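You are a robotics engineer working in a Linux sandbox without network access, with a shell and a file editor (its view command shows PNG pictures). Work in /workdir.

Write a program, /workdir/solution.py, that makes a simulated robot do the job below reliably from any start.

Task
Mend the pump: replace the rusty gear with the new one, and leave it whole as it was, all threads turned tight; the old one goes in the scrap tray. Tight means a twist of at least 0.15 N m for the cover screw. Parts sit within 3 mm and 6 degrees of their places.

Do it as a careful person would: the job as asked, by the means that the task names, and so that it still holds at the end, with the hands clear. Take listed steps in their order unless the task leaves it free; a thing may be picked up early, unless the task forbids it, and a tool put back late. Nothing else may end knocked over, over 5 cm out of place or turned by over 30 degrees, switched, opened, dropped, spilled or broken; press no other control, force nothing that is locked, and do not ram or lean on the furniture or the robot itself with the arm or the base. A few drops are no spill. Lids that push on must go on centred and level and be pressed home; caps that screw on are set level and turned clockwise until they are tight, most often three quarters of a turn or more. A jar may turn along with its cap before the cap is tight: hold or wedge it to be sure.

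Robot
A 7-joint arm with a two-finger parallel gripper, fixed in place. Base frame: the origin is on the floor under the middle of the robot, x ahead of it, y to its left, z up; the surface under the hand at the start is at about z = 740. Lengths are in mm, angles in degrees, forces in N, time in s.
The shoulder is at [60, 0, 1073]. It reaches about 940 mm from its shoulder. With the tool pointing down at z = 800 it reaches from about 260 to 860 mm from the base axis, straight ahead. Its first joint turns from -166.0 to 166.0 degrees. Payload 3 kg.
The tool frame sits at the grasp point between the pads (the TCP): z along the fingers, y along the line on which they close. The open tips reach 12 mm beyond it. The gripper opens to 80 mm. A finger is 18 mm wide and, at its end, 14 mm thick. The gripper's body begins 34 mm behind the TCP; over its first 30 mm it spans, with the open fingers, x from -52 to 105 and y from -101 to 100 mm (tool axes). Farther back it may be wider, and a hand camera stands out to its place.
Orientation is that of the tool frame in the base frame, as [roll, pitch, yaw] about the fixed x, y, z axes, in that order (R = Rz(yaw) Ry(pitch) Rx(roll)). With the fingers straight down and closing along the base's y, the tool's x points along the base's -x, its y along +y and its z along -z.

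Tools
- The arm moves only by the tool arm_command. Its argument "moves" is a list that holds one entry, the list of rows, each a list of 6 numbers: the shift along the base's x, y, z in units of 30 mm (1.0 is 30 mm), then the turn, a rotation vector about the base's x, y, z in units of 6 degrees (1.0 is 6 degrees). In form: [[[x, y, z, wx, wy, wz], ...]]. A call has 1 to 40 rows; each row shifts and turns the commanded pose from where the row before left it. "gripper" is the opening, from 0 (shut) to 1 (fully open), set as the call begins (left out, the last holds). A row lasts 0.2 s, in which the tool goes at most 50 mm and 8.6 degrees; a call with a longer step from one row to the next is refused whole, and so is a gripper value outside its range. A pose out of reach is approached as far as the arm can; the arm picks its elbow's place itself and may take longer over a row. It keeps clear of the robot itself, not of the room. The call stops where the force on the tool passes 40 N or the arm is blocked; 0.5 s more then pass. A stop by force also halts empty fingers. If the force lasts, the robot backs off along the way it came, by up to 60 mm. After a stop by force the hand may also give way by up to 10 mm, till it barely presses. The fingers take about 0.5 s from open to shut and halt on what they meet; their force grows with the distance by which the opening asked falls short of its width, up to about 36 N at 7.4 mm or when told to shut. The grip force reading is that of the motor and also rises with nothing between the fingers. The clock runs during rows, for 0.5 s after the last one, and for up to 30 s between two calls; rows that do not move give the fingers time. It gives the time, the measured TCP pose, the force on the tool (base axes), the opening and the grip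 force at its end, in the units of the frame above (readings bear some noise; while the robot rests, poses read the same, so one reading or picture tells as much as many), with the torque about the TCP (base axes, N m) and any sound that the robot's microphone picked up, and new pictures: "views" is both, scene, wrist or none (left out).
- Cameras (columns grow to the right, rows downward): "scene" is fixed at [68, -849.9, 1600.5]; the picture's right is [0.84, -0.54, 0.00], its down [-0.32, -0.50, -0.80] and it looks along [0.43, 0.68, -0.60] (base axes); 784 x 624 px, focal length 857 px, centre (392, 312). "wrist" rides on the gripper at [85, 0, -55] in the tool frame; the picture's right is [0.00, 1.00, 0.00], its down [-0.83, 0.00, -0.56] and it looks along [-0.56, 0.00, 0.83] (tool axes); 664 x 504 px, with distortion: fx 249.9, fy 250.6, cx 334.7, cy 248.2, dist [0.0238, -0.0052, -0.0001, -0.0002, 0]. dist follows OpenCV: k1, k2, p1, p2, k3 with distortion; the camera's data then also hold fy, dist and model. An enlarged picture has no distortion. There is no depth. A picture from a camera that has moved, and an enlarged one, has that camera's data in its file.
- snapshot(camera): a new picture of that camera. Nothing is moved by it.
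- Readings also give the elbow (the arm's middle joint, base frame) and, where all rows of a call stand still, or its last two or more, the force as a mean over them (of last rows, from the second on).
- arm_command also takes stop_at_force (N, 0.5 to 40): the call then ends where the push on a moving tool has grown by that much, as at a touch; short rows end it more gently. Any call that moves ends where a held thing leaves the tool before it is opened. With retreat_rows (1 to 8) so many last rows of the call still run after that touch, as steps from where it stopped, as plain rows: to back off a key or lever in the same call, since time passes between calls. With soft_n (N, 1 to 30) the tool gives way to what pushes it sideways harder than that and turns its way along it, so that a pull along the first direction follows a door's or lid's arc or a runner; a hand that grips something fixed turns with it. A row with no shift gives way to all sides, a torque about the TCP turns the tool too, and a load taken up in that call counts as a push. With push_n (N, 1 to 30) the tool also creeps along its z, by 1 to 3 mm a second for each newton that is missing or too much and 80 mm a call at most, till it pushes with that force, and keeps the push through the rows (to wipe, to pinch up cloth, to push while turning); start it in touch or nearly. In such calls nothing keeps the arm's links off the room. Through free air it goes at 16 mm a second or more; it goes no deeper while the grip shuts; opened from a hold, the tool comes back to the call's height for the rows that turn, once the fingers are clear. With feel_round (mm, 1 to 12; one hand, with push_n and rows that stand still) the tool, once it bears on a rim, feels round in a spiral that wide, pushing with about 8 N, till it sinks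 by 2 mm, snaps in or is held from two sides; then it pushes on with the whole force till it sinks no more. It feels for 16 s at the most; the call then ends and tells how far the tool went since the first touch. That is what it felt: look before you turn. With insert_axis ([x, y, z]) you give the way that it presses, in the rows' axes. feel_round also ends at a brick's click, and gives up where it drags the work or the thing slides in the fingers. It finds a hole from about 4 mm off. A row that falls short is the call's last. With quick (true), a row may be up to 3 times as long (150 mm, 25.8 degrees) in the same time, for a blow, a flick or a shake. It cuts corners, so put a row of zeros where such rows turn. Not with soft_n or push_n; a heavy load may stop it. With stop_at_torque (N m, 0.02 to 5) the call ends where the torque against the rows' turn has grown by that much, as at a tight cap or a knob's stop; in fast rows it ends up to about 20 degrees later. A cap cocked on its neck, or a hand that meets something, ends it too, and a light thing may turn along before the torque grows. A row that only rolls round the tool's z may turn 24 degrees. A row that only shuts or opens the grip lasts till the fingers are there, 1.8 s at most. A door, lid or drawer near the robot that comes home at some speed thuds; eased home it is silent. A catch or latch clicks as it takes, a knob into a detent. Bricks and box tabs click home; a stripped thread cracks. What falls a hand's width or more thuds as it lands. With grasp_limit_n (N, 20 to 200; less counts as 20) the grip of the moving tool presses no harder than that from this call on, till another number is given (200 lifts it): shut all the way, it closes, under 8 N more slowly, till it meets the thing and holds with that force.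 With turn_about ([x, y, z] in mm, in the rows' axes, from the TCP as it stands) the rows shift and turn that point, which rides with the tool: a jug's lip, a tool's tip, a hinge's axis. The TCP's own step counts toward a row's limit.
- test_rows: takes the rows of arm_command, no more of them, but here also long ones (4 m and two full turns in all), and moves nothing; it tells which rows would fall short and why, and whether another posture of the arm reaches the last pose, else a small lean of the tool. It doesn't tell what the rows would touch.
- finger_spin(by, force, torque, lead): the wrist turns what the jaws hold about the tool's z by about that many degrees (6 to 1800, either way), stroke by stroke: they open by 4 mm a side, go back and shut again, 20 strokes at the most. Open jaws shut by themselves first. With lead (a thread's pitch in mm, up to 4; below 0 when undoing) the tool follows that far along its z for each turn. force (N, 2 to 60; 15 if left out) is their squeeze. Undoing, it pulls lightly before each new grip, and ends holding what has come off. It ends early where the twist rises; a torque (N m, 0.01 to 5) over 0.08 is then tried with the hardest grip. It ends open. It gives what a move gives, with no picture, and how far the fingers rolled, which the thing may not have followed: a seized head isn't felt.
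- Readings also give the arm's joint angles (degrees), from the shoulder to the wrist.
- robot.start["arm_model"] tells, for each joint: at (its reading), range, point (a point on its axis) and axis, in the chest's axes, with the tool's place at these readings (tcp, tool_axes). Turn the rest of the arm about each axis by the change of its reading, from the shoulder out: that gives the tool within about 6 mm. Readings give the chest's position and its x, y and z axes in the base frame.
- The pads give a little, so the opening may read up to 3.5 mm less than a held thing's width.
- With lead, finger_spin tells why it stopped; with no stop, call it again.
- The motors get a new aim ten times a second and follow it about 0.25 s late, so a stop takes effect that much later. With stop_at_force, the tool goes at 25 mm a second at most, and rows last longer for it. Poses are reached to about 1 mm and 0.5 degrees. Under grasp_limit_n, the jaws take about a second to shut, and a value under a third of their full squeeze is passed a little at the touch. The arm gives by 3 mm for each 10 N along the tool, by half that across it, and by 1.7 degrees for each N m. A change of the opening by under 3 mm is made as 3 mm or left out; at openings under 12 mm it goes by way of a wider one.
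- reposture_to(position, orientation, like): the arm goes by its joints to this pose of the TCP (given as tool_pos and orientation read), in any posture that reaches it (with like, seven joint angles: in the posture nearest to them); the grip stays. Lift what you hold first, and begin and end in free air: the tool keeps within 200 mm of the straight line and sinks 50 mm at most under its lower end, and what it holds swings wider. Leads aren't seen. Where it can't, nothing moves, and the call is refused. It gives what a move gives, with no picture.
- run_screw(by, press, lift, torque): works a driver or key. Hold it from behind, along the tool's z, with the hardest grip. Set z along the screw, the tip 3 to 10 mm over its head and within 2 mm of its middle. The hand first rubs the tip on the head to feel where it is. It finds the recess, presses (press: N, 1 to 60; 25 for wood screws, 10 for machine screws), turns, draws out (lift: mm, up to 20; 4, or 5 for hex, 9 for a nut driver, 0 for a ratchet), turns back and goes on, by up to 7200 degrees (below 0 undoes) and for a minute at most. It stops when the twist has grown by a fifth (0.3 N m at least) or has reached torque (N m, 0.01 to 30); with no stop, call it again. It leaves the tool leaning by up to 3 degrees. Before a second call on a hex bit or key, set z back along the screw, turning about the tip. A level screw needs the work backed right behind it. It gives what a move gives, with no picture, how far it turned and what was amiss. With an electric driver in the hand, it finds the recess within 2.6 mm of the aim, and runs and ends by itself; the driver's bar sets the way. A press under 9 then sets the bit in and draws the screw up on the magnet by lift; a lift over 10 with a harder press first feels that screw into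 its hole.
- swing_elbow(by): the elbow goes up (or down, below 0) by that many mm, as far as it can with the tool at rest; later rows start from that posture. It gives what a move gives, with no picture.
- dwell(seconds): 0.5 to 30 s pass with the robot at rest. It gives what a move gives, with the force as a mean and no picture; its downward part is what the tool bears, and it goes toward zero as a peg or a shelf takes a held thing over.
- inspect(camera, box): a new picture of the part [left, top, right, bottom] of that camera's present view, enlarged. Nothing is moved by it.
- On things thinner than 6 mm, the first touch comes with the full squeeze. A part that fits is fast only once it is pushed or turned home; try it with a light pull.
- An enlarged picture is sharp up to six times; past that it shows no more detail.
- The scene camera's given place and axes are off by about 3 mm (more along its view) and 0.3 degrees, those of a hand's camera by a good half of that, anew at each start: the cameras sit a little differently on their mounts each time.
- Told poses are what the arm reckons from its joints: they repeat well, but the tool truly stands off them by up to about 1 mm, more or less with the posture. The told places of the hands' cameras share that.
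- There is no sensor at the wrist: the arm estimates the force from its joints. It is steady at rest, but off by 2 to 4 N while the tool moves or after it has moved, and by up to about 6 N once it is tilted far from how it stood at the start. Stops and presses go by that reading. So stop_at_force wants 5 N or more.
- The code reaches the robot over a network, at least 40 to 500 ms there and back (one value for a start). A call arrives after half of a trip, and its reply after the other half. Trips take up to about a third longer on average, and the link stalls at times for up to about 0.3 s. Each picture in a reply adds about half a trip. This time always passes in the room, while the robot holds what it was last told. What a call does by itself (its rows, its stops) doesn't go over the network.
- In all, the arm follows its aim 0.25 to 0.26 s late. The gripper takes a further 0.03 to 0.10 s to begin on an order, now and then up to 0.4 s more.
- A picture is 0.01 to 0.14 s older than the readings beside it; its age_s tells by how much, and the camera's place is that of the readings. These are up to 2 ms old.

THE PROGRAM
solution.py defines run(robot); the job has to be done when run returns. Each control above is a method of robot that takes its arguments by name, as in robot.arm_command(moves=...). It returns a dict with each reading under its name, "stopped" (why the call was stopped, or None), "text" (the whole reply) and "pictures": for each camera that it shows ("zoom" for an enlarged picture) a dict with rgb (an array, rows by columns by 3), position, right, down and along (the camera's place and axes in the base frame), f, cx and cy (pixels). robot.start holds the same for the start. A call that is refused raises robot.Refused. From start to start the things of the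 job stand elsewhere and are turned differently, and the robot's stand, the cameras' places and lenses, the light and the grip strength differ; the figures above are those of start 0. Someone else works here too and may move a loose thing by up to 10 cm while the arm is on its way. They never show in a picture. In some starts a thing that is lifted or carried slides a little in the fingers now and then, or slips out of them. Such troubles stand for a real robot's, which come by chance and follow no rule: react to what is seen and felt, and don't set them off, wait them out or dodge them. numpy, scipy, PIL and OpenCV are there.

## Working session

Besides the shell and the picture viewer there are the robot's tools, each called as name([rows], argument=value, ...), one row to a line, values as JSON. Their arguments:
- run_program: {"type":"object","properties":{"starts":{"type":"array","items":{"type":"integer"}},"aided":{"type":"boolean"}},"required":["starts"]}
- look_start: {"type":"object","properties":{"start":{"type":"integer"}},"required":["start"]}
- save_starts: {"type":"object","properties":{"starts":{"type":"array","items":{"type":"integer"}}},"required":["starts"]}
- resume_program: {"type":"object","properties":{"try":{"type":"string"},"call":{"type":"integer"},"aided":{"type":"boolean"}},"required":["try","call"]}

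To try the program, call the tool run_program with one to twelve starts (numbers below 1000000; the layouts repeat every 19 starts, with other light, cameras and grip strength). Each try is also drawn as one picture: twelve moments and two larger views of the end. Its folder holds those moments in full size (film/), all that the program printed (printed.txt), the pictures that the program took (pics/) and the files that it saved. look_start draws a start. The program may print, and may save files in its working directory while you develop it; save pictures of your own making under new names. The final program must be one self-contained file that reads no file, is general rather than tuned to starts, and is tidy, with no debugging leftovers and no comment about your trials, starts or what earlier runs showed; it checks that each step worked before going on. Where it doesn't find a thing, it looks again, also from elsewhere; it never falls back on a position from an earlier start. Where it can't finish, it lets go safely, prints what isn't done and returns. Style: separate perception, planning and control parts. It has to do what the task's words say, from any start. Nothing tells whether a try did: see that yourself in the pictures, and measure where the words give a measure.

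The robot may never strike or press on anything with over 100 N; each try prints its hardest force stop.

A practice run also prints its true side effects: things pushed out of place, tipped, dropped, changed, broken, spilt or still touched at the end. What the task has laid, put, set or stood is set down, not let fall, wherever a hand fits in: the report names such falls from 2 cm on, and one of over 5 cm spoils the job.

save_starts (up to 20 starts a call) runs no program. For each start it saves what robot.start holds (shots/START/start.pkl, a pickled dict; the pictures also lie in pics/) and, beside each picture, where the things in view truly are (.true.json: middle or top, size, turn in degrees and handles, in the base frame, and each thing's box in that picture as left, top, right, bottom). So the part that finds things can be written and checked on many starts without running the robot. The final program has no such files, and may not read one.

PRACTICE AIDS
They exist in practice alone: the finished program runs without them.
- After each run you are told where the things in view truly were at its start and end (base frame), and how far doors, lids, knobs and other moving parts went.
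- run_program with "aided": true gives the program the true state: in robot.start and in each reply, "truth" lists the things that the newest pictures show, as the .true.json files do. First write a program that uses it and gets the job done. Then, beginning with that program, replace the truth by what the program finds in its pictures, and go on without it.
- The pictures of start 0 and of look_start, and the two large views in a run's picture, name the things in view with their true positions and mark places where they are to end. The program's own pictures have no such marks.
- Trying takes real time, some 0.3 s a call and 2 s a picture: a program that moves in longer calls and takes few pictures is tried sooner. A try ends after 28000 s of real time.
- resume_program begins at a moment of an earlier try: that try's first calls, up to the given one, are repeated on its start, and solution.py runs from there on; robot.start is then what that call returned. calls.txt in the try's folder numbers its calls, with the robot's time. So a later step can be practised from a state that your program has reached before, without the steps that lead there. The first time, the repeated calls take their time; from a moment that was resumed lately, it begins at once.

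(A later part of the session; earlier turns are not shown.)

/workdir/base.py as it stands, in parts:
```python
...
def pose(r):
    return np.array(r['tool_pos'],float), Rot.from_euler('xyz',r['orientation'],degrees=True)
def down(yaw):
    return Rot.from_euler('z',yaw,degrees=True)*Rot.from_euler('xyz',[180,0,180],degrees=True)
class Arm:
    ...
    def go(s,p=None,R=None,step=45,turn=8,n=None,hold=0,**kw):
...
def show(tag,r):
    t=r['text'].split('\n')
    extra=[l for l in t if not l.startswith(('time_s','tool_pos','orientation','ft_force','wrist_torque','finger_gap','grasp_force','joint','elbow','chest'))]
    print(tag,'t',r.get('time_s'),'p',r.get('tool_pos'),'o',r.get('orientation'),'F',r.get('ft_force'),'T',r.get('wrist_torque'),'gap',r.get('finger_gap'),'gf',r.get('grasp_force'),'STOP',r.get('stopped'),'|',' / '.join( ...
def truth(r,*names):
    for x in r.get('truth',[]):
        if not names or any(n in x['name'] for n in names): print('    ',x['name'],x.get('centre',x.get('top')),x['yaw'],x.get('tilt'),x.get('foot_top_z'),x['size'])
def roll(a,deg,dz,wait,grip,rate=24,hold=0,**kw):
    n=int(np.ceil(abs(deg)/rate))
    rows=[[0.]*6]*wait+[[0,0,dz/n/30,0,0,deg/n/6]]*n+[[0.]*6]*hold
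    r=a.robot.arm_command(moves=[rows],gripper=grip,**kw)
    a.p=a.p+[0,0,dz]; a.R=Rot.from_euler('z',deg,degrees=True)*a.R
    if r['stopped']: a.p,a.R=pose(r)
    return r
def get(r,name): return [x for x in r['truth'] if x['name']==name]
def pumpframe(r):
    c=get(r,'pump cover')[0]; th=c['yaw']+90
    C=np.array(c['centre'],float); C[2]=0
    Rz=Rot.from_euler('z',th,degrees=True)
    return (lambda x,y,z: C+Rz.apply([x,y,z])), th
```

run_program(starts=[0,1,2,3], aided=true)

```text
start 0: the program ran to its end; ended at 34 s after 12 calls; force stops 0; side effects: none; picture: runs/005_start0/film.png
truly, at the start (base frame, mm): drive gear middle [608.0, 65.0, 795.0], turned -90.0 degrees; new gear middle [559.0, -94.0, 764.0], turned 97.0 degrees; pump cover middle [608.0, 50.0, 800.0], turned -90.0 degrees; cover screw middle [589.0, 89.0, 801.0], turned -90.0 degrees; cover screw middle [627.0, 89.0, 801.0], turned -90.0 degrees; cover screw middle [589.0, 11.0, 801.0], turned -90.0 degrees; cover screw middle [627.0, 11.0, 801.0], turned -90.0 degrees; pump scrap top [538.0, -220.0, 744.0], turned -90.0 degrees; yellow hex key middle [558.0, 410.0, 805.0], turned -90.0 degrees; die spring middle [803.0, 310.0, 765.0], turned -84.0 degrees
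truly, at the end (base frame, mm): drive gear middle [608.0, 65.0, 795.0], turned -90.0 degrees; new gear middle [559.0, -94.0, 764.0], turned 97.0 degrees; pump cover middle [608.0, 50.0, 800.0], turned -90.0 degrees; cover screw middle [589.0, 89.0, 801.0], turned -90.0 degrees; cover screw middle [627.0, 89.0, 801.0], turned -90.0 degrees; cover screw middle [589.0, 11.0, 801.0], turned -97.0 degrees; cover screw middle [627.0, 11.0, 801.0], turned -90.0 degrees; pump scrap top [538.0, -220.0, 744.0], turned -90.0 degrees; scrap tray middle [538.0, -220.0, 752.0], turned -90.0 degrees; leaflet middle [945.0, -8.0, 873.0], turned -93.0 degrees; yellow hex key middle [558.0, 410.0, 805.0], turned -90.0 degrees
above t 2.3 p [589.3, 11.1, 900.2] o [179.9, 0.1, -119.7] F [-0.1, 0.6, -0.3] T [-0.19, 0.13, -0.03] gap 19.9 gf 0.1 STOP None | 
down t 3.4 p [588.8, 11.1, 823.5] o [-180.0, 0.0, -119.8] F [-1.6, -0.1, 1.6] T [-0.12, -0.11, -0.06] gap 19.9 gf 0.0 STOP None | 
      screw [589.0, 11.0, 801.0] -90.0
undo t 5.9 p [589.3, 10.8, 823.2] o [-180.0, -0.1, -74.9] F [2.2, -1.3, 1.5] T [-0.07, 0.11, 0.01] gap 11.4 gf 35.8 STOP None | 
      screw [589.0, 11.0, 802.0] -45.0
tighten 0.08 t 9.1 p [589.1, 10.8, 823.0] o [-179.9, -0.2, -119.6] F [-0.7, -0.8, 0.6] T [0.11, 0.03, -0.02] gap 11.4 gf 36.1 STOP stopped in row 12: the torque grew by the amount asked; the commanded pose is now the measured one | stopped in row 12: the torque grew by the amount asked; the commanded pose is now the measured one
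      screw [589.0, 11.0, 801.0] -89.0
undo t 10.7 p [589.4, 10.8, 823.2] o [-179.9, -0.2, -74.5] F [-1.9, -0.2, 0.6] T [-0.15, -0.2, 0.03] gap 11.4 gf 36.0 STOP None | 
      screw [589.0, 11.0, 802.0] -44.0
tighten 0.15 t 14.3 p [589.1, 11.0, 823.1] o [-180.0, -0.1, -134.3] F [-1.1, 0.3, 0.5] T [-0.06, -0.11, 0.01] gap 11.8 gf 36.1 STOP None | 
      screw [589.0, 11.0, 801.0] -93.0
undo t 16.0 p [589.1, 10.8, 823.1] o [-180.0, -0.3, -89.6] F [0.3, -0.4, -0.3] T [-0.15, 0.09, -0.01] gap 11.4 gf 35.9 STOP None | 
      screw [589.0, 11.0, 802.0] -61.0
tighten 0.2 t 18.7 p [589.1, 10.7, 823.1] o [180.0, -0.2, -114.8] F [-0.7, 1.3, -0.2] T [-0.12, -0.07, 0.1] gap 11.4 gf 36.0 STOP stopped in row 7: the torque grew by the amount asked; the commanded pose is now the measured one | stopped in row 7: the torque grew by the amount asked; the commanded pose is now the measured one
      screw [589.0, 11.0, 801.0] -86.0
undo t 20.3 p [589.3, 10.7, 823.2] o [-180.0, -0.3, -69.4] F [-0.6, 0.3, -0.2] T [-0.14, -0.12, 0.11] gap 11.4 gf 36.1 STOP None | 
      screw [589.0, 11.0, 802.0] -41.0
tighten 0.3 t 23.9 p [589.1, 10.8, 823.0] o [-180.0, -0.1, -129.3] F [-0.3, -0.3, 1.2] T [-0.03, 0.04, 0.06] gap 11.5 gf 36.1 STOP None | 
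      screw [589.0, 11.0, 801.0] -92.0
undo t 25.6 p [589.2, 10.6, 823.1] o [-180.0, -0.2, -84.4] F [-0.1, -0.9, 0.9] T [-0.11, 0.05, -0.13] gap 11.4 gf 36.3 STOP None | 
      screw [589.0, 11.0, 802.0] -55.0
spin t 34.0 p [589.0, 12.0, 822.7] o [179.9, 0.4, 95.4] F [-0.7, -0.1, -0.6] T [0.09, 0.02, -0.11] gap 19.9 gf 0.1 STOP None | mean force: [-0.82, -0.08, -0.02] / fingers rolled: 180.0 / strokes: 2
      screw [589.0, 11.0, 801.0] -97.0

start 1: the program ran to its end; ended at 40 s after 12 calls; force stops 0; side effects: none; picture: runs/005_start1/film.png
truly, at the start (base frame, mm): drive gear middle [349.0, 582.0, 795.0], turned -45.0 degrees; new gear middle [378.0, 445.0, 764.0], turned -81.0 degrees; pump cover middle [359.0, 571.0, 800.0], turned -45.0 degrees; cover screw middle [318.0, 585.0, 801.0], turned -45.0 degrees; cover screw middle [345.0, 612.0, 801.0], turned -45.0 degrees; cover screw middle [373.0, 530.0, 801.0], turned -45.0 degrees; cover screw middle [400.0, 557.0, 801.0], turned -45.0 degrees; pump scrap top [501.0, 331.0, 744.0], turned -45.0 degrees; yellow hex key middle [69.0, 791.0, 805.0], turned -45.0 degrees
truly, at the end (base frame, mm): drive gear middle [349.0, 582.0, 795.0], turned -45.0 degrees; new gear middle [378.0, 445.0, 764.0], turned -81.0 degrees; pump cover middle [359.0, 571.0, 800.0], turned -45.0 degrees; cover screw middle [318.0, 585.0, 801.0], turned -45.0 degrees; cover screw middle [345.0, 612.0, 801.0], turned -45.0 degrees; cover screw middle [373.0, 530.0, 801.0], turned -51.0 degrees; cover screw middle [400.0, 557.0, 801.0], turned -45.0 degrees; pump scrap top [501.0, 331.0, 744.0], turned -45.0 degrees; scrap tray middle [501.0, 331.0, 752.0], turned -45.0 degrees; leaflet middle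 [637.0, 739.0, 873.0], turned -40.0 degrees; die spring middle [313.0, 893.0, 765.0], turned -39.0 degrees
above t 3.5 p [372.7, 529.4, 900.0] o [-179.9, 0.2, -74.9] F [-0.2, 0.2, -0.2] T [-0.01, -0.01, -0.09] gap 20.0 gf 0.1 STOP None | 
down t 4.8 p [373.2, 529.8, 823.1] o [-179.9, -0.1, -75.2] F [1.3, 1.8, 1.1] T [-0.26, -0.02, 0.0] gap 20.0 gf 0.0 STOP None | 
      screw [373.0, 530.0, 801.0] -45.0
undo t 7.4 p [374.1, 529.9, 822.9] o [-179.8, -0.1, -30.1] F [3.7, 1.4, -0.3] T [-0.04, -0.01, 0.01] gap 11.3 gf 35.2 STOP None | 
      screw [373.0, 530.0, 802.0] 0.0
tighten 0.08 t 11.1 p [373.7, 529.0, 822.5] o [-179.8, 0.1, -79.3] F [0.6, 0.1, -0.6] T [-0.08, -0.07, -0.17] gap 11.6 gf 35.0 STOP stopped in row 13: the torque grew by the amount asked; the commanded pose is now the measured one | stopped in row 13: the torque grew by the amount asked; the commanded pose is now the measured one
      screw [373.0, 530.0, 801.0] -45.0
undo t 12.8 p [374.4, 529.6, 822.7] o [-179.8, 0.0, -34.1] F [1.5, 2.1, -1.7] T [-0.18, -0.13, -0.03] gap 11.3 gf 35.1 STOP None | 
      screw [373.0, 530.0, 802.0] -4.0
tighten 0.15 t 16.6 p [373.5, 529.0, 822.9] o [-179.6, 0.2, -94.3] F [1.8, 2.7, -2.5] T [-0.05, -0.01, 0.05] gap 11.9 gf 35.1 STOP None | 
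      screw [373.0, 530.0, 801.0] -48.0
undo t 18.4 p [374.4, 529.1, 822.8] o [-179.7, -0.1, -49.3] F [5.6, -1.6, -1.4] T [-0.08, 0.14, -0.1] gap 11.6 gf 35.5 STOP None | 
      screw [373.0, 530.0, 802.0] -22.0
tighten 0.2 t 21.7 p [373.9, 529.2, 822.4] o [-180.0, 0.3, -83.0] F [1.0, 0.8, -1.8] T [-0.08, 0.0, -0.08] gap 11.6 gf 34.9 STOP stopped in row 9: the torque grew by the amount asked; the commanded pose is now the measured one | stopped in row 9: the torque grew by the amount asked; the commanded pose is now the measured one
      screw [373.0, 530.0, 801.0] -46.0
undo t 23.4 p [374.5, 529.4, 823.0] o [-180.0, 0.1, -37.7] F [1.2, 1.7, -1.1] T [-0.07, -0.15, -0.06] gap 11.3 gf 35.5 STOP None | 
      screw [373.0, 530.0, 802.0] -9.0
tighten 0.3 t 27.6 p [373.3, 528.6, 822.5] o [180.0, 0.2, -97.4] F [1.0, 1.7, -2.0] T [-0.22, 0.16, 0.0] gap 12.2 gf 34.9 STOP None | 
      screw [373.0, 530.0, 801.0] -49.0
undo t 29.4 p [374.3, 529.2, 822.6] o [-179.9, 0.1, -52.6] F [3.1, 1.2, -1.4] T [-0.11, 0.05, -0.11] gap 11.6 gf 35.2 STOP None | 
      screw [373.0, 530.0, 802.0] -25.0
spin t 39.8 p [373.7, 530.5, 822.9] o [179.9, -0.4, 127.3] F [0.5, 1.8, -1.6] T [-0.28, 0.02, -0.14] gap 19.1 gf 0.2 STOP None | mean force: [0.3, 2.01, -1.74] / fingers rolled: 180.0 / strokes: 2
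      screw [373.0, 530.0, 801.0] -51.0

start 2: the program ran to its end; ended at 33 s after 12 calls; force stops 0; side effects: pump cover is still touched; picture: runs/005_start2/film.png
truly, at the start (base frame, mm): drive gear middle [419.0, 582.0, 795.0], turned -45.0 degrees; new gear middle [483.0, 670.0, 764.0], turned -92.0 degrees; pump cover middle [430.0, 571.0, 800.0], turned -45.0 degrees; cover screw middle [389.0, 585.0, 801.0], turned -45.0 degrees; cover screw middle [416.0, 612.0, 801.0], turned -45.0 degrees; cover screw middle [444.0, 530.0, 801.0], turned -45.0 degrees; cover screw middle [471.0, 557.0, 801.0], turned -45.0 degrees; pump scrap top [461.0, 426.0, 744.0], turned -145.0 degrees; yellow hex key middle [140.0, 791.0, 805.0], turned -45.0 degrees
truly, at the end (base frame, mm): drive gear middle [419.0, 582.0, 795.0], turned -45.0 degrees; new gear middle [483.0, 670.0, 764.0], turned -92.0 degrees; pump cover middle [430.0, 571.0, 800.0], turned -45.0 degrees; cover screw middle [389.0, 585.0, 801.0], turned -45.0 degrees; cover screw middle [416.0, 612.0, 801.0], turned -45.0 degrees; cover screw middle [444.0, 530.0, 801.0], turned -53.0 degrees; cover screw middle [471.0, 557.0, 801.0], turned -45.0 degrees; pump scrap top [461.0, 426.0, 744.0], turned -145.0 degrees; scrap tray middle [461.0, 426.0, 752.0], turned -145.0 degrees; leaflet middle [698.0, 747.0, 873.0], turned -39.0 degrees; die spring middle [384.0, 893.0, 765.0], turned -39.0 degrees; yellow hex key middle [140.0, 791.0, 805.0], turned -45.0 degrees
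above t 3.5 p [444.5, 530.7, 899.9] o [179.6, 0.1, -74.7] F [0.2, -0.2, -0.5] T [-0.08, 0.02, -0.08] gap 19.8 gf 0.1 STOP None | 
down t 4.7 p [443.8, 530.8, 823.4] o [-179.9, 0.1, -74.9] F [-0.8, 0.9, -1.4] T [-0.18, -0.29, -0.11] gap 19.8 gf 0.0 STOP None | 
      screw [444.0, 530.0, 801.0] -45.0
undo t 7.2 p [444.0, 530.4, 823.0] o [-179.8, 0.1, -29.9] F [-2.0, 0.5, -0.6] T [-0.07, -0.23, -0.29] gap 11.4 gf 36.9 STOP None | 
      screw [444.0, 530.0, 802.0] 0.0
tighten 0.08 t 8.4 p [444.1, 530.5, 823.0] o [-179.8, 0.1, -35.5] F [-0.2, -1.1, -1.0] T [-0.15, 0.05, -0.16] gap 11.4 gf 37.5 STOP stopped in row 3: the torque grew by the amount asked; the commanded pose is now the measured one | stopped in row 3: the torque grew by the amount asked; the commanded pose is now the measured one
      screw [444.0, 530.0, 802.0] -6.0
undo t 10.2 p [443.9, 530.0, 823.2] o [-179.9, 0.0, 9.4] F [-1.0, 0.0, 0.8] T [-0.14, -0.06, -0.22] gap 11.4 gf 37.2 STOP None | 
      screw [444.0, 530.0, 802.0] 39.0
tighten 0.15 t 12.1 p [444.0, 530.2, 823.1] o [-179.8, 0.0, -9.2] F [-0.5, 0.7, -1.7] T [-0.19, -0.27, -0.16] gap 11.4 gf 37.0 STOP stopped in row 6: the torque grew by the amount asked; the commanded pose is now the measured one | stopped in row 6: the torque grew by the amount asked; the commanded pose is now the measured one
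      screw [444.0, 530.0, 802.0] 21.0
undo t 13.8 p [443.8, 529.7, 823.3] o [-179.9, -0.1, 35.7] F [-1.0, -2.1, -0.8] T [-0.18, -0.06, 0.07] gap 11.4 gf 36.9 STOP None | 
      screw [444.0, 530.0, 802.0] 65.0
tighten 0.2 t 17.5 p [444.2, 530.5, 823.1] o [-179.9, 0.1, -24.4] F [-1.1, 1.1, -0.8] T [-0.21, -0.08, -0.03] gap 11.4 gf 36.7 STOP None | 
      screw [444.0, 530.0, 802.0] 5.0
undo t 19.2 p [444.1, 530.0, 823.2] o [180.0, 0.1, 20.8] F [-0.9, 1.5, -0.5] T [-0.27, -0.16, 0.04] gap 11.4 gf 36.8 STOP None | 
      screw [444.0, 530.0, 802.0] 51.0
tighten 0.3 t 22.9 p [444.3, 530.6, 823.1] o [-180.0, 0.2, -39.1] F [-0.9, 1.9, -0.9] T [-0.44, -0.21, -0.06] gap 11.4 gf 37.0 STOP None | 
      screw [444.0, 530.0, 802.0] -9.0
undo t 24.6 p [444.1, 530.1, 823.2] o [-180.0, 0.1, 6.0] F [-0.7, 1.9, -1.9] T [-0.2, -0.1, -0.07] gap 11.4 gf 36.8 STOP None | 
      screw [444.0, 530.0, 802.0] 36.0
spin t 33.0 p [444.8, 530.0, 823.2] o [179.8, -0.1, -174.2] F [-2.2, 2.5, 1.3] T [-0.13, -0.25, -0.17] gap 19.5 gf 1.5 STOP None | mean force: [-2.14, 1.65, 1.17] / fingers rolled: 180.0 / strokes: 2
      screw [444.0, 530.0, 801.0] -53.0

start 3: the program ran to its end; ended at 37 s after 12 calls; force stops 0; side effects: none; picture: runs/005_start3/film.png
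truly, at the start (base frame, mm): drive gear middle [419.0, 441.0, 795.0], turned -45.0 degrees; new gear middle [539.0, 429.0, 764.0], turned 62.0 degrees; pump cover middle [430.0, 430.0, 800.0], turned -45.0 degrees; cover screw middle [389.0, 444.0, 801.0], turned -45.0 degrees; cover screw middle [416.0, 471.0, 801.0], turned -45.0 degrees; cover screw middle [444.0, 389.0, 801.0], turned -45.0 degrees; cover screw middle [471.0, 416.0, 801.0], turned -45.0 degrees; pump scrap top [529.0, 280.0, 744.0], turned -133.0 degrees; scrap tray middle [529.0, 280.0, 752.0], turned -133.0 degrees
truly, at the end (base frame, mm): drive gear middle [419.0, 441.0, 795.0], turned -45.0 degrees; new gear middle [539.0, 429.0, 764.0], turned 62.0 degrees; pump cover middle [430.0, 430.0, 800.0], turned -45.0 degrees; cover screw middle [389.0, 444.0, 801.0], turned -45.0 degrees; cover screw middle [416.0, 471.0, 801.0], turned -45.0 degrees; cover screw middle [444.0, 389.0, 801.0], turned -50.0 degrees; cover screw middle [471.0, 416.0, 801.0], turned -45.0 degrees; scrap tray middle [529.0, 280.0, 752.0], turned -133.0 degrees; leaflet middle [632.0, 548.0, 873.0], turned -46.0 degrees
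above t 3.5 p [444.6, 389.6, 899.7] o [-179.9, -0.1, -74.8] F [0.2, -0.3, 1.3] T [-0.03, -0.1, 0.0] gap 20.1 gf 0.0 STOP None | 
down t 4.6 p [444.0, 388.9, 822.7] o [-179.9, 0.1, -75.0] F [1.4, -0.1, 0.9] T [0.04, 0.15, 0.15] gap 20.1 gf 0.1 STOP None | 
      screw [444.0, 389.0, 801.0] -45.0
undo t 7.1 p [444.0, 388.9, 822.8] o [-179.9, 0.0, -29.8] F [0.1, 0.0, 1.1] T [-0.02, 0.0, 0.07] gap 11.2 gf 45.2 STOP None | 
      screw [444.0, 389.0, 802.0] 0.0
tighten 0.08 t 9.0 p [444.1, 388.9, 822.7] o [-179.8, 0.0, -49.0] F [0.6, 0.9, 1.4] T [-0.03, -0.02, 0.05] gap 11.2 gf 45.0 STOP stopped in row 6: the torque grew by the amount asked; the commanded pose is now the measured one | stopped in row 6: the torque grew by the amount asked; the commanded pose is now the measured one
      screw [444.0, 389.0, 802.0] -19.0
undo t 10.7 p [443.9, 388.8, 822.9] o [-179.8, -0.1, -3.8] F [1.1, -1.2, 0.4] T [0.15, 0.0, 0.06] gap 11.2 gf 45.3 STOP None | 
      screw [444.0, 389.0, 802.0] 26.0
tighten 0.15 t 14.4 p [444.1, 388.9, 822.6] o [-179.8, 0.1, -64.0] F [-1.0, -0.7, 0.0] T [0.15, -0.19, 0.03] gap 11.2 gf 45.4 STOP None | 
      screw [444.0, 389.0, 801.0] -34.0
undo t 16.1 p [444.0, 388.8, 822.8] o [-179.8, 0.0, -18.9] F [0.2, -1.0, 1.2] T [0.02, -0.01, -0.04] gap 11.2 gf 45.1 STOP None | 
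      screw [444.0, 389.0, 802.0] 11.0
tighten 0.2 t 20.9 p [444.2, 388.8, 822.6] o [-179.8, 0.2, -68.3] F [-0.3, 1.3, -0.5] T [-0.08, 0.0, 0.09] gap 11.2 gf 44.5 STOP stopped in row 13: the torque grew by the amount asked; the commanded pose is now the measured one | stopped in row 13: the torque grew by the amount asked; the commanded pose is now the measured one
      screw [444.0, 389.0, 801.0] -38.0
undo t 22.5 p [444.0, 388.8, 822.8] o [-179.8, 0.1, -23.3] F [0.0, -0.3, 1.6] T [-0.18, -0.03, 0.04] gap 11.2 gf 45.4 STOP None | 
      screw [444.0, 389.0, 802.0] 7.0
tighten 0.3 t 26.2 p [444.2, 388.8, 822.6] o [-179.9, 0.3, -83.2] F [-0.7, 0.4, 0.5] T [0.02, -0.1, 0.11] gap 11.2 gf 45.0 STOP None | 
      screw [444.0, 389.0, 801.0] -51.0
undo t 27.9 p [444.1, 388.8, 822.7] o [-179.9, 0.2, -38.5] F [0.2, 0.8, 0.1] T [-0.04, 0.01, 0.08] gap 11.2 gf 45.4 STOP None | 
      screw [444.0, 389.0, 802.0] -7.0
spin t 36.9 p [444.9, 388.2, 822.7] o [179.8, -0.3, 141.4] F [0.7, 1.3, 1.4] T [-0.1, 0.1, 0.17] gap 20.1 gf 0.1 STOP None | mean force: [0.3, 0.71, 1.59] / fingers rolled: 180.0 / strokes: 2
      screw [444.0, 389.0, 801.0] -50.0
```

```bash
cd /workdir; ls runs
```

```text
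002_start0
003_start0
004_start0
005_start0
005_start1
005_start2
005_start3
```

```bash
cd /workdir; cat base.py > solution.py; cat >> solution.py <<'EOF'
def meanT(robot,n=8):
    v=[robot.dwell(seconds=0.5) for _ in range(n)]
    t=[x['wrist_torque'][2] for x in v]
    return round(np.mean(t),3), t, v[-1]
def run(robot):
    a=Arm(robot)
    P,th=pumpframe(robot.start)
    def scr(r):
        s=min(get(r,'cover screw'),key=lambda x:np.linalg.norm(np.array(x['centre'])-P(-19,-39,801))); return (s['centre'],s['yaw'])
    if abs(th)<1:
        r=a.go(P(-50,360,920),down(th+90),gripper=0.5,views='wrist')
        r=a.go(P(-50,360,855)); show('key',r)
        r=a.go(gripper=0); show('grip',r)
        r=a.go(P(-50,360,960),step=20); show('up',r)
        r=a.go(P(-19,-39,960),views='wrist'); show('over',r); truth(r,'key')
        r=a.go(P(-19,-39,932)); show('over',r); truth(r,'key')
        r=robot.run_screw(by=-60,press=10,lift=0); show('run',r); print(scr(r)); truth(r,'key')
        a.p,a.R=pose(r)
        for k in range(12):
            r=roll(a,-6,0,0,0,rate=4); print('pre',r['orientation'],r['wrist_torque'],scr(r),get(r,'yellow hex key')[0]['yaw'])
            if abs(scr(r)[1]+90)<8: break
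        for k in range(14):
            r=roll(a,-2,0,0,0,rate=4); m,t,r=meanT(robot,4)
            print('key',r['orientation'],m,t,scr(r),get(r,'yellow hex key')[0]['yaw'],r['finger_gap'],r.get('text')[-0:][:0])
            if abs(m)>0.9: break
    else:
        r=a.go(P(-19,-39,900),down(th+60),gripper=0.25,views='wrist'); show('above',r)
        r=a.go(P(-19,-39,822.5)); show('down',r); print(scr(r))
        r=roll(a,-20,0,0,0.25,rate=10); print('free',meanT(robot)[:2])
        r=a.go(gripper=0); show('grip',r);  print('gripped',meanT(robot)[:2])
        for rate in (2,2,10,10,24,24):
            r=roll(a,-24,0,0,0,rate=rate); print('slip',rate,r['orientation'],r['wrist_torque'],meanT(robot,6)[:2],scr(r))
        r=a.go(gripper=0.25); print('open',meanT(robot)[:2],scr(r))
EOF
```

```text
(no output)
```

run_program(starts=[0,1,3,5], aided=true)

```text
start 0: the program ran to its end; ended at 125 s after 88 calls; force stops 0; side effects: pump key is still touched; picture: runs/006_start0/film.png
truly, at the start (base frame, mm): drive gear middle [608.0, 65.0, 795.0], turned -90.0 degrees; new gear middle [559.0, -94.0, 764.0], turned 97.0 degrees; pump cover middle [608.0, 50.0, 800.0], turned -90.0 degrees; cover screw middle [589.0, 89.0, 801.0], turned -90.0 degrees; cover screw middle [627.0, 89.0, 801.0], turned -90.0 degrees; cover screw middle [589.0, 11.0, 801.0], turned -90.0 degrees; cover screw middle [627.0, 11.0, 801.0], turned -90.0 degrees; pump scrap top [538.0, -220.0, 744.0], turned -90.0 degrees; yellow hex key middle [558.0, 410.0, 805.0], turned -90.0 degrees; die spring middle [803.0, 310.0, 765.0], turned -84.0 degrees
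truly, at the end (base frame, mm): drive gear middle [608.0, 65.0, 795.0], turned -90.0 degrees; new gear middle [559.0, -94.0, 764.0], turned 97.0 degrees; pump cover middle [608.0, 50.0, 800.0], turned -90.0 degrees; cover screw middle [589.0, 89.0, 801.0], turned -90.0 degrees; cover screw middle [627.0, 89.0, 801.0], turned -90.0 degrees; cover screw middle [589.0, 11.0, 801.0], turned -109.0 degrees; cover screw middle [627.0, 11.0, 801.0], turned -90.0 degrees; pump scrap top [538.0, -220.0, 744.0], turned -90.0 degrees; yellow hex key middle [589.0, 11.0, 872.0], turned 153.0 degrees; scrap tray middle [538.0, -220.0, 752.0], turned -90.0 degrees; leaflet middle [945.0, -8.0, 873.0], turned -93.0 degrees; die spring middle [803.0, 310.0, 765.0], turned -84.0 degrees
0, 0.1, -115.6] F [-0.1, -0.7, 5.9] T [0.12, 0.12, -0.16] gap 17.6 gf 36.0 STOP None | turned: -59.0
([589.0, 11.0, 802.0], -32.0)
     yellow hex key [589.0, 11.0, 872.0] -116.0 0 [813.0, 931.0] [80.0, 18.0, 118.0]
pre [179.8, -0.1, -121.3] [0.19, 0.0, -0.15] ([589.0, 11.0, 802.0], -37.0) -121.0
pre [-179.9, -0.1, -127.3] [-0.2, -0.19, -0.07] ([589.0, 11.0, 802.0], -43.0) -127.0
pre [180.0, -0.2, -133.3] [-0.18, 0.03, 0.07] ([589.0, 11.0, 802.0], -49.0) -133.0
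pre [180.0, -0.1, -139.5] [-0.12, 0.15, 0.04] ([589.0, 11.0, 802.0], -55.0) -139.0
pre [179.8, 0.0, -145.5] [-0.14, 0.16, -0.12] ([589.0, 11.0, 802.0], -61.0) -146.0
pre [-179.8, -0.1, -151.2] [-0.12, 0.07, -0.05] ([589.0, 11.0, 802.0], -67.0) -151.0
pre [-179.9, -0.1, -157.2] [-0.13, -0.06, -0.12] ([589.0, 11.0, 802.0], -73.0) -157.0
pre [-179.8, -0.1, -163.5] [-0.02, -0.01, 0.03] ([589.0, 11.0, 801.0], -79.0) -163.0
pre [-179.8, -0.2, -169.3] [-0.07, -0.19, -0.1] ([589.0, 11.0, 801.0], -80.0) -169.0
pre [180.0, 0.0, -175.3] [-0.14, -0.15, -0.05] ([589.0, 11.0, 801.0], -80.0) -175.0
pre [-180.0, 0.0, 178.7] [-0.09, -0.01, 0.13] ([589.0, 11.0, 801.0], -83.0) 179.0
key [-180.0, 0.0, 176.5] 0.11 [0.11, 0.11, 0.12, 0.1] ([589.0, 11.0, 801.0], -85.0) 177.0 17.6 
key [179.9, -0.2, 174.6] 0.098 [0.12, 0.09, 0.08, 0.1] ([589.0, 11.0, 801.0], -87.0) 175.0 17.6 
key [-179.9, 0.0, 172.8] 0.045 [0.06, 0.04, 0.03, 0.05] ([589.0, 11.0, 801.0], -89.0) 173.0 17.6 
key [179.7, 0.1, 170.9] 0.152 [0.19, 0.15, 0.15, 0.12] ([589.0, 11.0, 801.0], -91.0) 171.0 17.6 
key [179.6, 0.0, 168.9] 0.143 [0.17, 0.16, 0.14, 0.1] ([589.0, 11.0, 801.0], -93.0) 169.0 17.6 
key [179.6, 0.2, 167.2] 0.138 [0.15, 0.15, 0.14, 0.11] ([589.0, 11.0, 801.0], -94.0) 167.0 17.6 
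key [180.0, 0.0, 165.0] 0.12 [0.14, 0.13, 0.12, 0.09] ([589.0, 11.0, 801.0], -96.0) 165.0 17.6 
key [-180.0, -0.2, 163.2] 0.13 [0.19, 0.13, 0.13, 0.07] ([589.0, 11.0, 801.0], -98.0) 164.0 17.6 
key [179.9, 0.1, 161.2] 0.195 [0.21, 0.2, 0.19, 0.18] ([589.0, 11.0, 801.0], -100.0) 162.0 17.6 
key [179.9, 0.1, 159.3] 0.268 [0.28, 0.28, 0.27, 0.24] ([589.0, 11.0, 801.0], -101.0) 160.0 17.6 
key [179.9, 0.1, 157.4] 0.245 [0.27, 0.25, 0.24, 0.22] ([589.0, 11.0, 801.0], -103.0) 158.0 17.6 
key [179.9, -0.1, 155.3] 0.238 [0.26, 0.23, 0.24, 0.22] ([589.0, 11.0, 801.0], -105.0) 156.0 17.7 
key [179.8, 0.2, 153.5] 0.3 [0.38, 0.31, 0.26, 0.25] ([589.0, 11.0, 801.0], -107.0) 154.0 17.7 
key [179.9, 0.1, 151.6] 0.428 [0.43, 0.42, 0.45, 0.41] ([589.0, 11.0, 801.0], -109.0) 153.0 17.7

start 1: the program ran to its end; ended at 96 s after 71 calls; force stops 1, the hardest at 40 N; side effects: none; picture: runs/006_start1/film.png
truly, at the start (base frame, mm): drive gear middle [349.0, 582.0, 795.0], turned -45.0 degrees; new gear middle [378.0, 445.0, 764.0], turned -81.0 degrees; pump cover middle [359.0, 571.0, 800.0], turned -45.0 degrees; cover screw middle [318.0, 585.0, 801.0], turned -45.0 degrees; cover screw middle [345.0, 612.0, 801.0], turned -45.0 degrees; cover screw middle [373.0, 530.0, 801.0], turned -45.0 degrees; cover screw middle [400.0, 557.0, 801.0], turned -45.0 degrees; pump scrap top [501.0, 331.0, 744.0], turned -45.0 degrees; yellow hex key middle [69.0, 791.0, 805.0], turned -45.0 degrees
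truly, at the end (base frame, mm): drive gear middle [349.0, 582.0, 795.0], turned -45.0 degrees; new gear middle [378.0, 445.0, 764.0], turned -81.0 degrees; pump cover middle [359.0, 571.0, 800.0], turned -45.0 degrees; cover screw middle [318.0, 585.0, 801.0], turned -45.0 degrees; cover screw middle [345.0, 612.0, 801.0], turned -45.0 degrees; cover screw middle [373.0, 530.0, 801.0], turned -51.0 degrees; cover screw middle [400.0, 557.0, 801.0], turned -45.0 degrees; pump scrap top [501.0, 331.0, 744.0], turned -45.0 degrees; scrap tray middle [501.0, 331.0, 752.0], turned -45.0 degrees; leaflet middle [637.0, 739.0, 873.0], turned -40.0 degrees; die spring middle [313.0, 893.0, 765.0], turned -39.0 degrees
above t 3.5 p [372.7, 529.4, 900.0] o [-179.9, 0.2, -74.9] F [-0.2, 0.2, -0.2] T [-0.01, -0.01, -0.09] gap 20.0 gf 0.1 STOP None | 
down t 5.1 p [372.8, 529.0, 822.3] o [179.9, -0.1, -75.2] F [0.7, 0.6, 1.8] T [-0.04, -0.01, -0.13] gap 20.0 gf 0.0 STOP stopped in row 2: the force on the tool passed its limit at 40 N (the readings are from after the stop); the commanded pose is now the measured one | stops so far: 1, the hardest at 40 N / stopped in row 2: the force on the tool passed its limit at 40 N (the readings are from after the stop); the commanded pose is now the measured one
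([373.0, 530.0, 801.0], -45.0)
free (np.float64(-0.099), [-0.09, -0.08, -0.1, -0.11, -0.11, -0.1, -0.1, -0.1])
grip t 17.5 p [373.2, 528.4, 822.4] o [179.9, 0.0, -95.0] F [2.8, 1.0, 0.2] T [-0.02, -0.09, -0.1] gap 12.2 gf 34.7 STOP None | mean force: [2.09, 1.08, 0.14] / stops so far: 1, the hardest at 40 N
gripped (np.float64(-0.088), [-0.1, -0.09, -0.1, -0.1, -0.08, -0.06, -0.09, -0.08])
slip 2 [180.0, -0.1, -119.2] [0.06, -0.02, -0.09] (np.float64(-0.083), [-0.06, -0.1, -0.08, -0.08, -0.06, -0.12]) ([373.0, 530.0, 801.0], -48.0)
slip 2 [179.8, -0.2, -143.0] [-0.05, 0.12, 0.04] (np.float64(0.015), [0.02, -0.05, -0.02, 0.07, 0.04, 0.03]) ([373.0, 530.0, 801.0], -48.0)
slip 10 [179.7, -0.3, -167.1] [-0.11, -0.18, -0.05] (np.float64(-0.11), [-0.12, -0.12, -0.11, -0.12, -0.08, -0.11]) ([373.0, 530.0, 801.0], -51.0)
slip 10 [179.9, 0.0, 169.0] [-0.12, -0.04, -0.08] (np.float64(-0.11), [-0.09, -0.11, -0.11, -0.12, -0.13, -0.1]) ([373.0, 530.0, 801.0], -51.0)
slip 24 [179.9, -0.5, 144.9] [-0.01, 0.01, -0.04] (np.float64(-0.042), [-0.05, -0.04, -0.05, -0.03, -0.04, -0.04]) ([373.0, 530.0, 801.0], -51.0)
slip 24 [179.9, -0.4, 120.5] [-0.09, -0.12, -0.06] (np.float64(-0.107), [-0.09, -0.14, -0.1, -0.11, -0.1, -0.1]) ([373.0, 530.0, 801.0], -52.0)
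open (np.float64(-0.066), [-0.06, -0.07, -0.07, -0.07, -0.06, -0.06, -0.06, -0.08]) ([373.0, 530.0, 801.0], -51.0)

start 3: the program ran to its end; ended at 89 s after 71 calls; force stops 1, the hardest at 40 N; side effects: none; picture: runs/006_start3/film.png
truly, at the start (base frame, mm): drive gear middle [419.0, 441.0, 795.0], turned -45.0 degrees; new gear middle [539.0, 429.0, 764.0], turned 62.0 degrees; pump cover middle [430.0, 430.0, 800.0], turned -45.0 degrees; cover screw middle [389.0, 444.0, 801.0], turned -45.0 degrees; cover screw middle [416.0, 471.0, 801.0], turned -45.0 degrees; cover screw middle [444.0, 389.0, 801.0], turned -45.0 degrees; cover screw middle [471.0, 416.0, 801.0], turned -45.0 degrees; pump scrap top [529.0, 280.0, 744.0], turned -133.0 degrees; scrap tray middle [529.0, 280.0, 752.0], turned -133.0 degrees
truly, at the end (base frame, mm): drive gear middle [419.0, 441.0, 795.0], turned -45.0 degrees; new gear middle [539.0, 429.0, 764.0], turned 62.0 degrees; pump cover middle [430.0, 430.0, 800.0], turned -45.0 degrees; cover screw middle [389.0, 444.0, 801.0], turned -45.0 degrees; cover screw middle [416.0, 471.0, 801.0], turned -45.0 degrees; cover screw middle [444.0, 389.0, 801.0], turned -57.0 degrees; cover screw middle [471.0, 416.0, 801.0], turned -45.0 degrees; pump scrap top [529.0, 280.0, 744.0], turned -133.0 degrees; scrap tray middle [529.0, 280.0, 752.0], turned -133.0 degrees; leaflet middle [632.0, 548.0, 873.0], turned -46.0 degrees
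above t 3.5 p [444.6, 389.6, 899.7] o [-179.9, -0.1, -74.8] F [0.2, -0.3, 1.3] T [-0.03, -0.1, 0.0] gap 20.1 gf 0.0 STOP None | 
down t 5.0 p [443.8, 388.2, 822.4] o [179.6, -0.1, -75.0] F [-0.9, 0.5, 1.0] T [0.06, -0.04, 0.1] gap 20.1 gf 0.1 STOP stopped in row 2: the force on the tool passed its limit at 40 N (the readings are from after the stop); the commanded pose is now the measured one | stops so far: 1, the hardest at 40 N / stopped in row 2: the force on the tool passed its limit at 40 N (the readings are from after the stop); the commanded pose is now the measured one
([444.0, 389.0, 801.0], -45.0)
free (np.float64(0.08), [0.08, 0.08, 0.08, 0.08, 0.08, 0.08, 0.08, 0.08])
grip t 16.5 p [444.2, 388.2, 822.4] o [-180.0, -0.2, -94.8] F [0.2, -0.2, 0.8] T [0.0, 0.08, 0.0] gap 12.1 gf 44.9 STOP None | mean force: [0.4, 0.03, 0.56] / stops so far: 1, the hardest at 40 N
gripped (np.float64(0.009), [0.01, 0.02, 0.03, 0.02, 0.01, -0.02, -0.01, 0.01])
slip 2 [-180.0, -0.1, -118.9] [-0.13, 0.05, 0.15] (np.float64(0.088), [0.14, 0.07, 0.04, 0.15, 0.0, 0.13]) ([444.0, 389.0, 801.0], -54.0)
slip 2 [-180.0, -0.1, -142.8] [0.02, -0.09, 0.19] (np.float64(0.118), [0.14, 0.13, 0.11, 0.1, 0.11, 0.12]) ([444.0, 389.0, 801.0], -55.0)
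slip 10 [180.0, 0.0, -166.7] [-0.06, -0.05, 0.3] (np.float64(0.247), [0.26, 0.3, 0.27, 0.22, 0.21, 0.22]) ([444.0, 389.0, 801.0], -55.0)
slip 10 [180.0, 0.0, 168.9] [-0.08, 0.0, 0.16] (np.float64(0.078), [0.07, 0.12, 0.07, 0.11, 0.09, 0.01]) ([444.0, 389.0, 801.0], -55.0)
slip 24 [179.7, -0.1, 145.2] [0.14, 0.13, 0.22] (np.float64(0.137), [0.15, 0.13, 0.11, 0.12, 0.14, 0.17]) ([444.0, 389.0, 801.0], -56.0)
slip 24 [179.8, -0.1, 121.0] [0.04, 0.1, 0.12] (np.float64(0.023), [0.0, 0.02, 0.01, 0.05, 0.04, 0.02]) ([444.0, 389.0, 801.0], -57.0)
open (np.float64(0.044), [0.05, 0.04, 0.04, 0.05, 0.05, 0.04, 0.04, 0.04]) ([444.0, 389.0, 801.0], -57.0)

start 5: the program ran to its end; ended at 92 s after 71 calls; force stops 0; side effects: none; picture: runs/006_start5/film.png
truly, at the start (base frame, mm): drive gear middle [419.0, 511.0, 795.0], turned -45.0 degrees; new gear middle [576.0, 521.0, 764.0], turned 10.0 degrees; pump cover middle [430.0, 501.0, 800.0], turned -45.0 degrees; cover screw middle [389.0, 515.0, 801.0], turned -45.0 degrees; cover screw middle [416.0, 542.0, 801.0], turned -45.0 degrees; cover screw middle [444.0, 460.0, 801.0], turned -45.0 degrees; cover screw middle [471.0, 486.0, 801.0], turned -45.0 degrees; pump scrap top [533.0, 355.0, 744.0], turned -134.0 degrees; scrap tray middle [533.0, 355.0, 752.0], turned -134.0 degrees
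truly, at the end (base frame, mm): drive gear middle [419.0, 511.0, 795.0], turned -45.0 degrees; new gear middle [576.0, 521.0, 764.0], turned 10.0 degrees; pump cover middle [430.0, 501.0, 800.0], turned -45.0 degrees; cover screw middle [389.0, 515.0, 801.0], turned -45.0 degrees; cover screw middle [416.0, 542.0, 801.0], turned -45.0 degrees; cover screw middle [444.0, 460.0, 801.0], turned -52.0 degrees; cover screw middle [471.0, 486.0, 801.0], turned -45.0 degrees; pump scrap top [533.0, 355.0, 744.0], turned -134.0 degrees; scrap tray middle [533.0, 355.0, 752.0], turned -134.0 degrees; leaflet middle [729.0, 649.0, 873.0], turned -57.0 degrees; die spring middle [384.0, 822.0, 765.0], turned -39.0 degrees
above t 3.6 p [442.9, 459.5, 900.6] o [179.7, 0.1, -75.0] F [-1.3, 3.0, 1.2] T [-0.42, -0.27, -0.08] gap 19.9 gf 0.1 STOP None | 
down t 4.8 p [443.7, 459.3, 822.7] o [179.9, 0.0, -75.2] F [-1.9, 2.5, 1.2] T [-0.36, -0.23, 0.04] gap 19.9 gf 0.0 STOP None | 
([444.0, 460.0, 801.0], -45.0)
free (np.float64(-0.018), [-0.01, -0.01, -0.02, -0.02, -0.01, -0.03, -0.02, -0.02])
grip t 16.9 p [443.5, 459.5, 822.6] o [180.0, 0.1, -95.0] F [-0.3, 1.2, 0.5] T [-0.24, -0.32, -0.01] gap 12.1 gf 36.8 STOP None | mean force: [-1.02, 1.2, 0.42]
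gripped (np.float64(0.024), [0.05, 0.04, -0.03, 0.03, 0.01, 0.02, 0.02, 0.05])
slip 2 [180.0, 0.1, -118.9] [0.02, 0.14, -0.16] (np.float64(-0.11), [-0.13, -0.11, -0.1, -0.09, -0.14, -0.09]) ([444.0, 460.0, 801.0], -50.0)
slip 2 [180.0, 0.1, -143.0] [0.06, -0.06, 0.09] (np.float64(0.012), [0.0, 0.05, -0.04, 0.02, 0.0, 0.04]) ([444.0, 460.0, 801.0], -50.0)
slip 10 [-180.0, 0.1, -166.7] [-0.1, -0.14, 0.19] (np.float64(0.13), [0.19, 0.09, 0.15, 0.11, 0.13, 0.11]) ([444.0, 460.0, 801.0], -51.0)
slip 10 [-180.0, 0.2, 169.0] [-0.32, -0.16, 0.0] (np.float64(-0.053), [-0.04, -0.05, -0.04, -0.06, -0.09, -0.04]) ([444.0, 460.0, 801.0], -51.0)
slip 24 [179.9, 0.2, 145.0] [-0.23, -0.04, 0.02] (np.float64(-0.027), [-0.03, -0.05, -0.04, -0.02, -0.02, 0.0]) ([444.0, 460.0, 801.0], -52.0)
slip 24 [179.8, 0.2, 121.2] [-0.23, 0.0, -0.09] (np.float64(-0.182), [-0.18, -0.18, -0.18, -0.19, -0.19, -0.17]) ([444.0, 460.0, 801.0], -52.0)
open (np.float64(-0.181), [-0.2, -0.18, -0.19, -0.18, -0.17, -0.18, -0.18, -0.17]) ([444.0, 460.0, 801.0], -52.0)
```

```bash
cd /workdir; cat base.py > solution.py; cat >> solution.py <<'EOF'
def run(robot):
    a=Arm(robot)
    P,th=pumpframe(robot.start)
    def G(r):
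        g=get(r,'new gear'); return g[0] if g else None
    def rel(tag,r):
        g=G(r)
        print(tag,r['time_s'],'gf',r['grasp_force'],'gap',r['finger_gap'],None if g is None else (np.round(np.array(g['centre'])-r['tool_pos'],0).tolist(),g['yaw'],g['tilt']),r['stopped'] or '',[l for l in r['text'].split('\n') if 'sound' in l or 'hear' in l])
    g0=np.array(G(robot.start)['centre'])
    for k in range(3):
        g=np.array(G(a.last)['centre'])
        r=a.go([g[0],g[1],870],down(th),gripper=0.4,views='wrist' if k==0 else 'none')
        g=np.array(G(r)['centre']); print('moved',g-g0)
        r=a.go([g[0],g[1],810]); g2=np.array(G(r)['centre']); print('moved',g2-g)
        if np.linalg.norm(g2-g)>2:
            g=g2; a.go([a.p[0],a.p[1],870]); a.go([g[0],g[1],870]); a.go([g[0],g[1],810])
        r=a.go([g[0],g[1],786],step=10)
        r=a.go(gripper=0); rel('grip',r)
        r=a.go([g[0],g[1],880],step=25); rel('lift',r)
        lost=False
        for q in (P(-100,0,880),P(0,-150,880),P(100,100,880),[g[0],g[1],880]):
            r=a.go(q,step=30); rel(' carry',r)
            if r['finger_gap']<5: lost=True; break
        if lost:
            r=robot.dwell(seconds=1); rel('lost',r); print(G(r)); r=robot.snapshot(camera='wrist'); return
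        d=np.array(G(r)['centre'])-r['tool_pos']
        r=a.go([g[0],g[1],764-d[2]+8],step=25); rel('low',r)
        r=a.go([g[0],g[1],764-d[2]-2],stop_at_force=6,step=3); rel('set',r)
        r=a.go(gripper=0.4); r=a.go([g[0],g[1],850]); rel('left',r)
        if G(r)['tilt']>5: return
        g0=np.array(G(r)['centre'])
EOF
```

```text
(no output)
```

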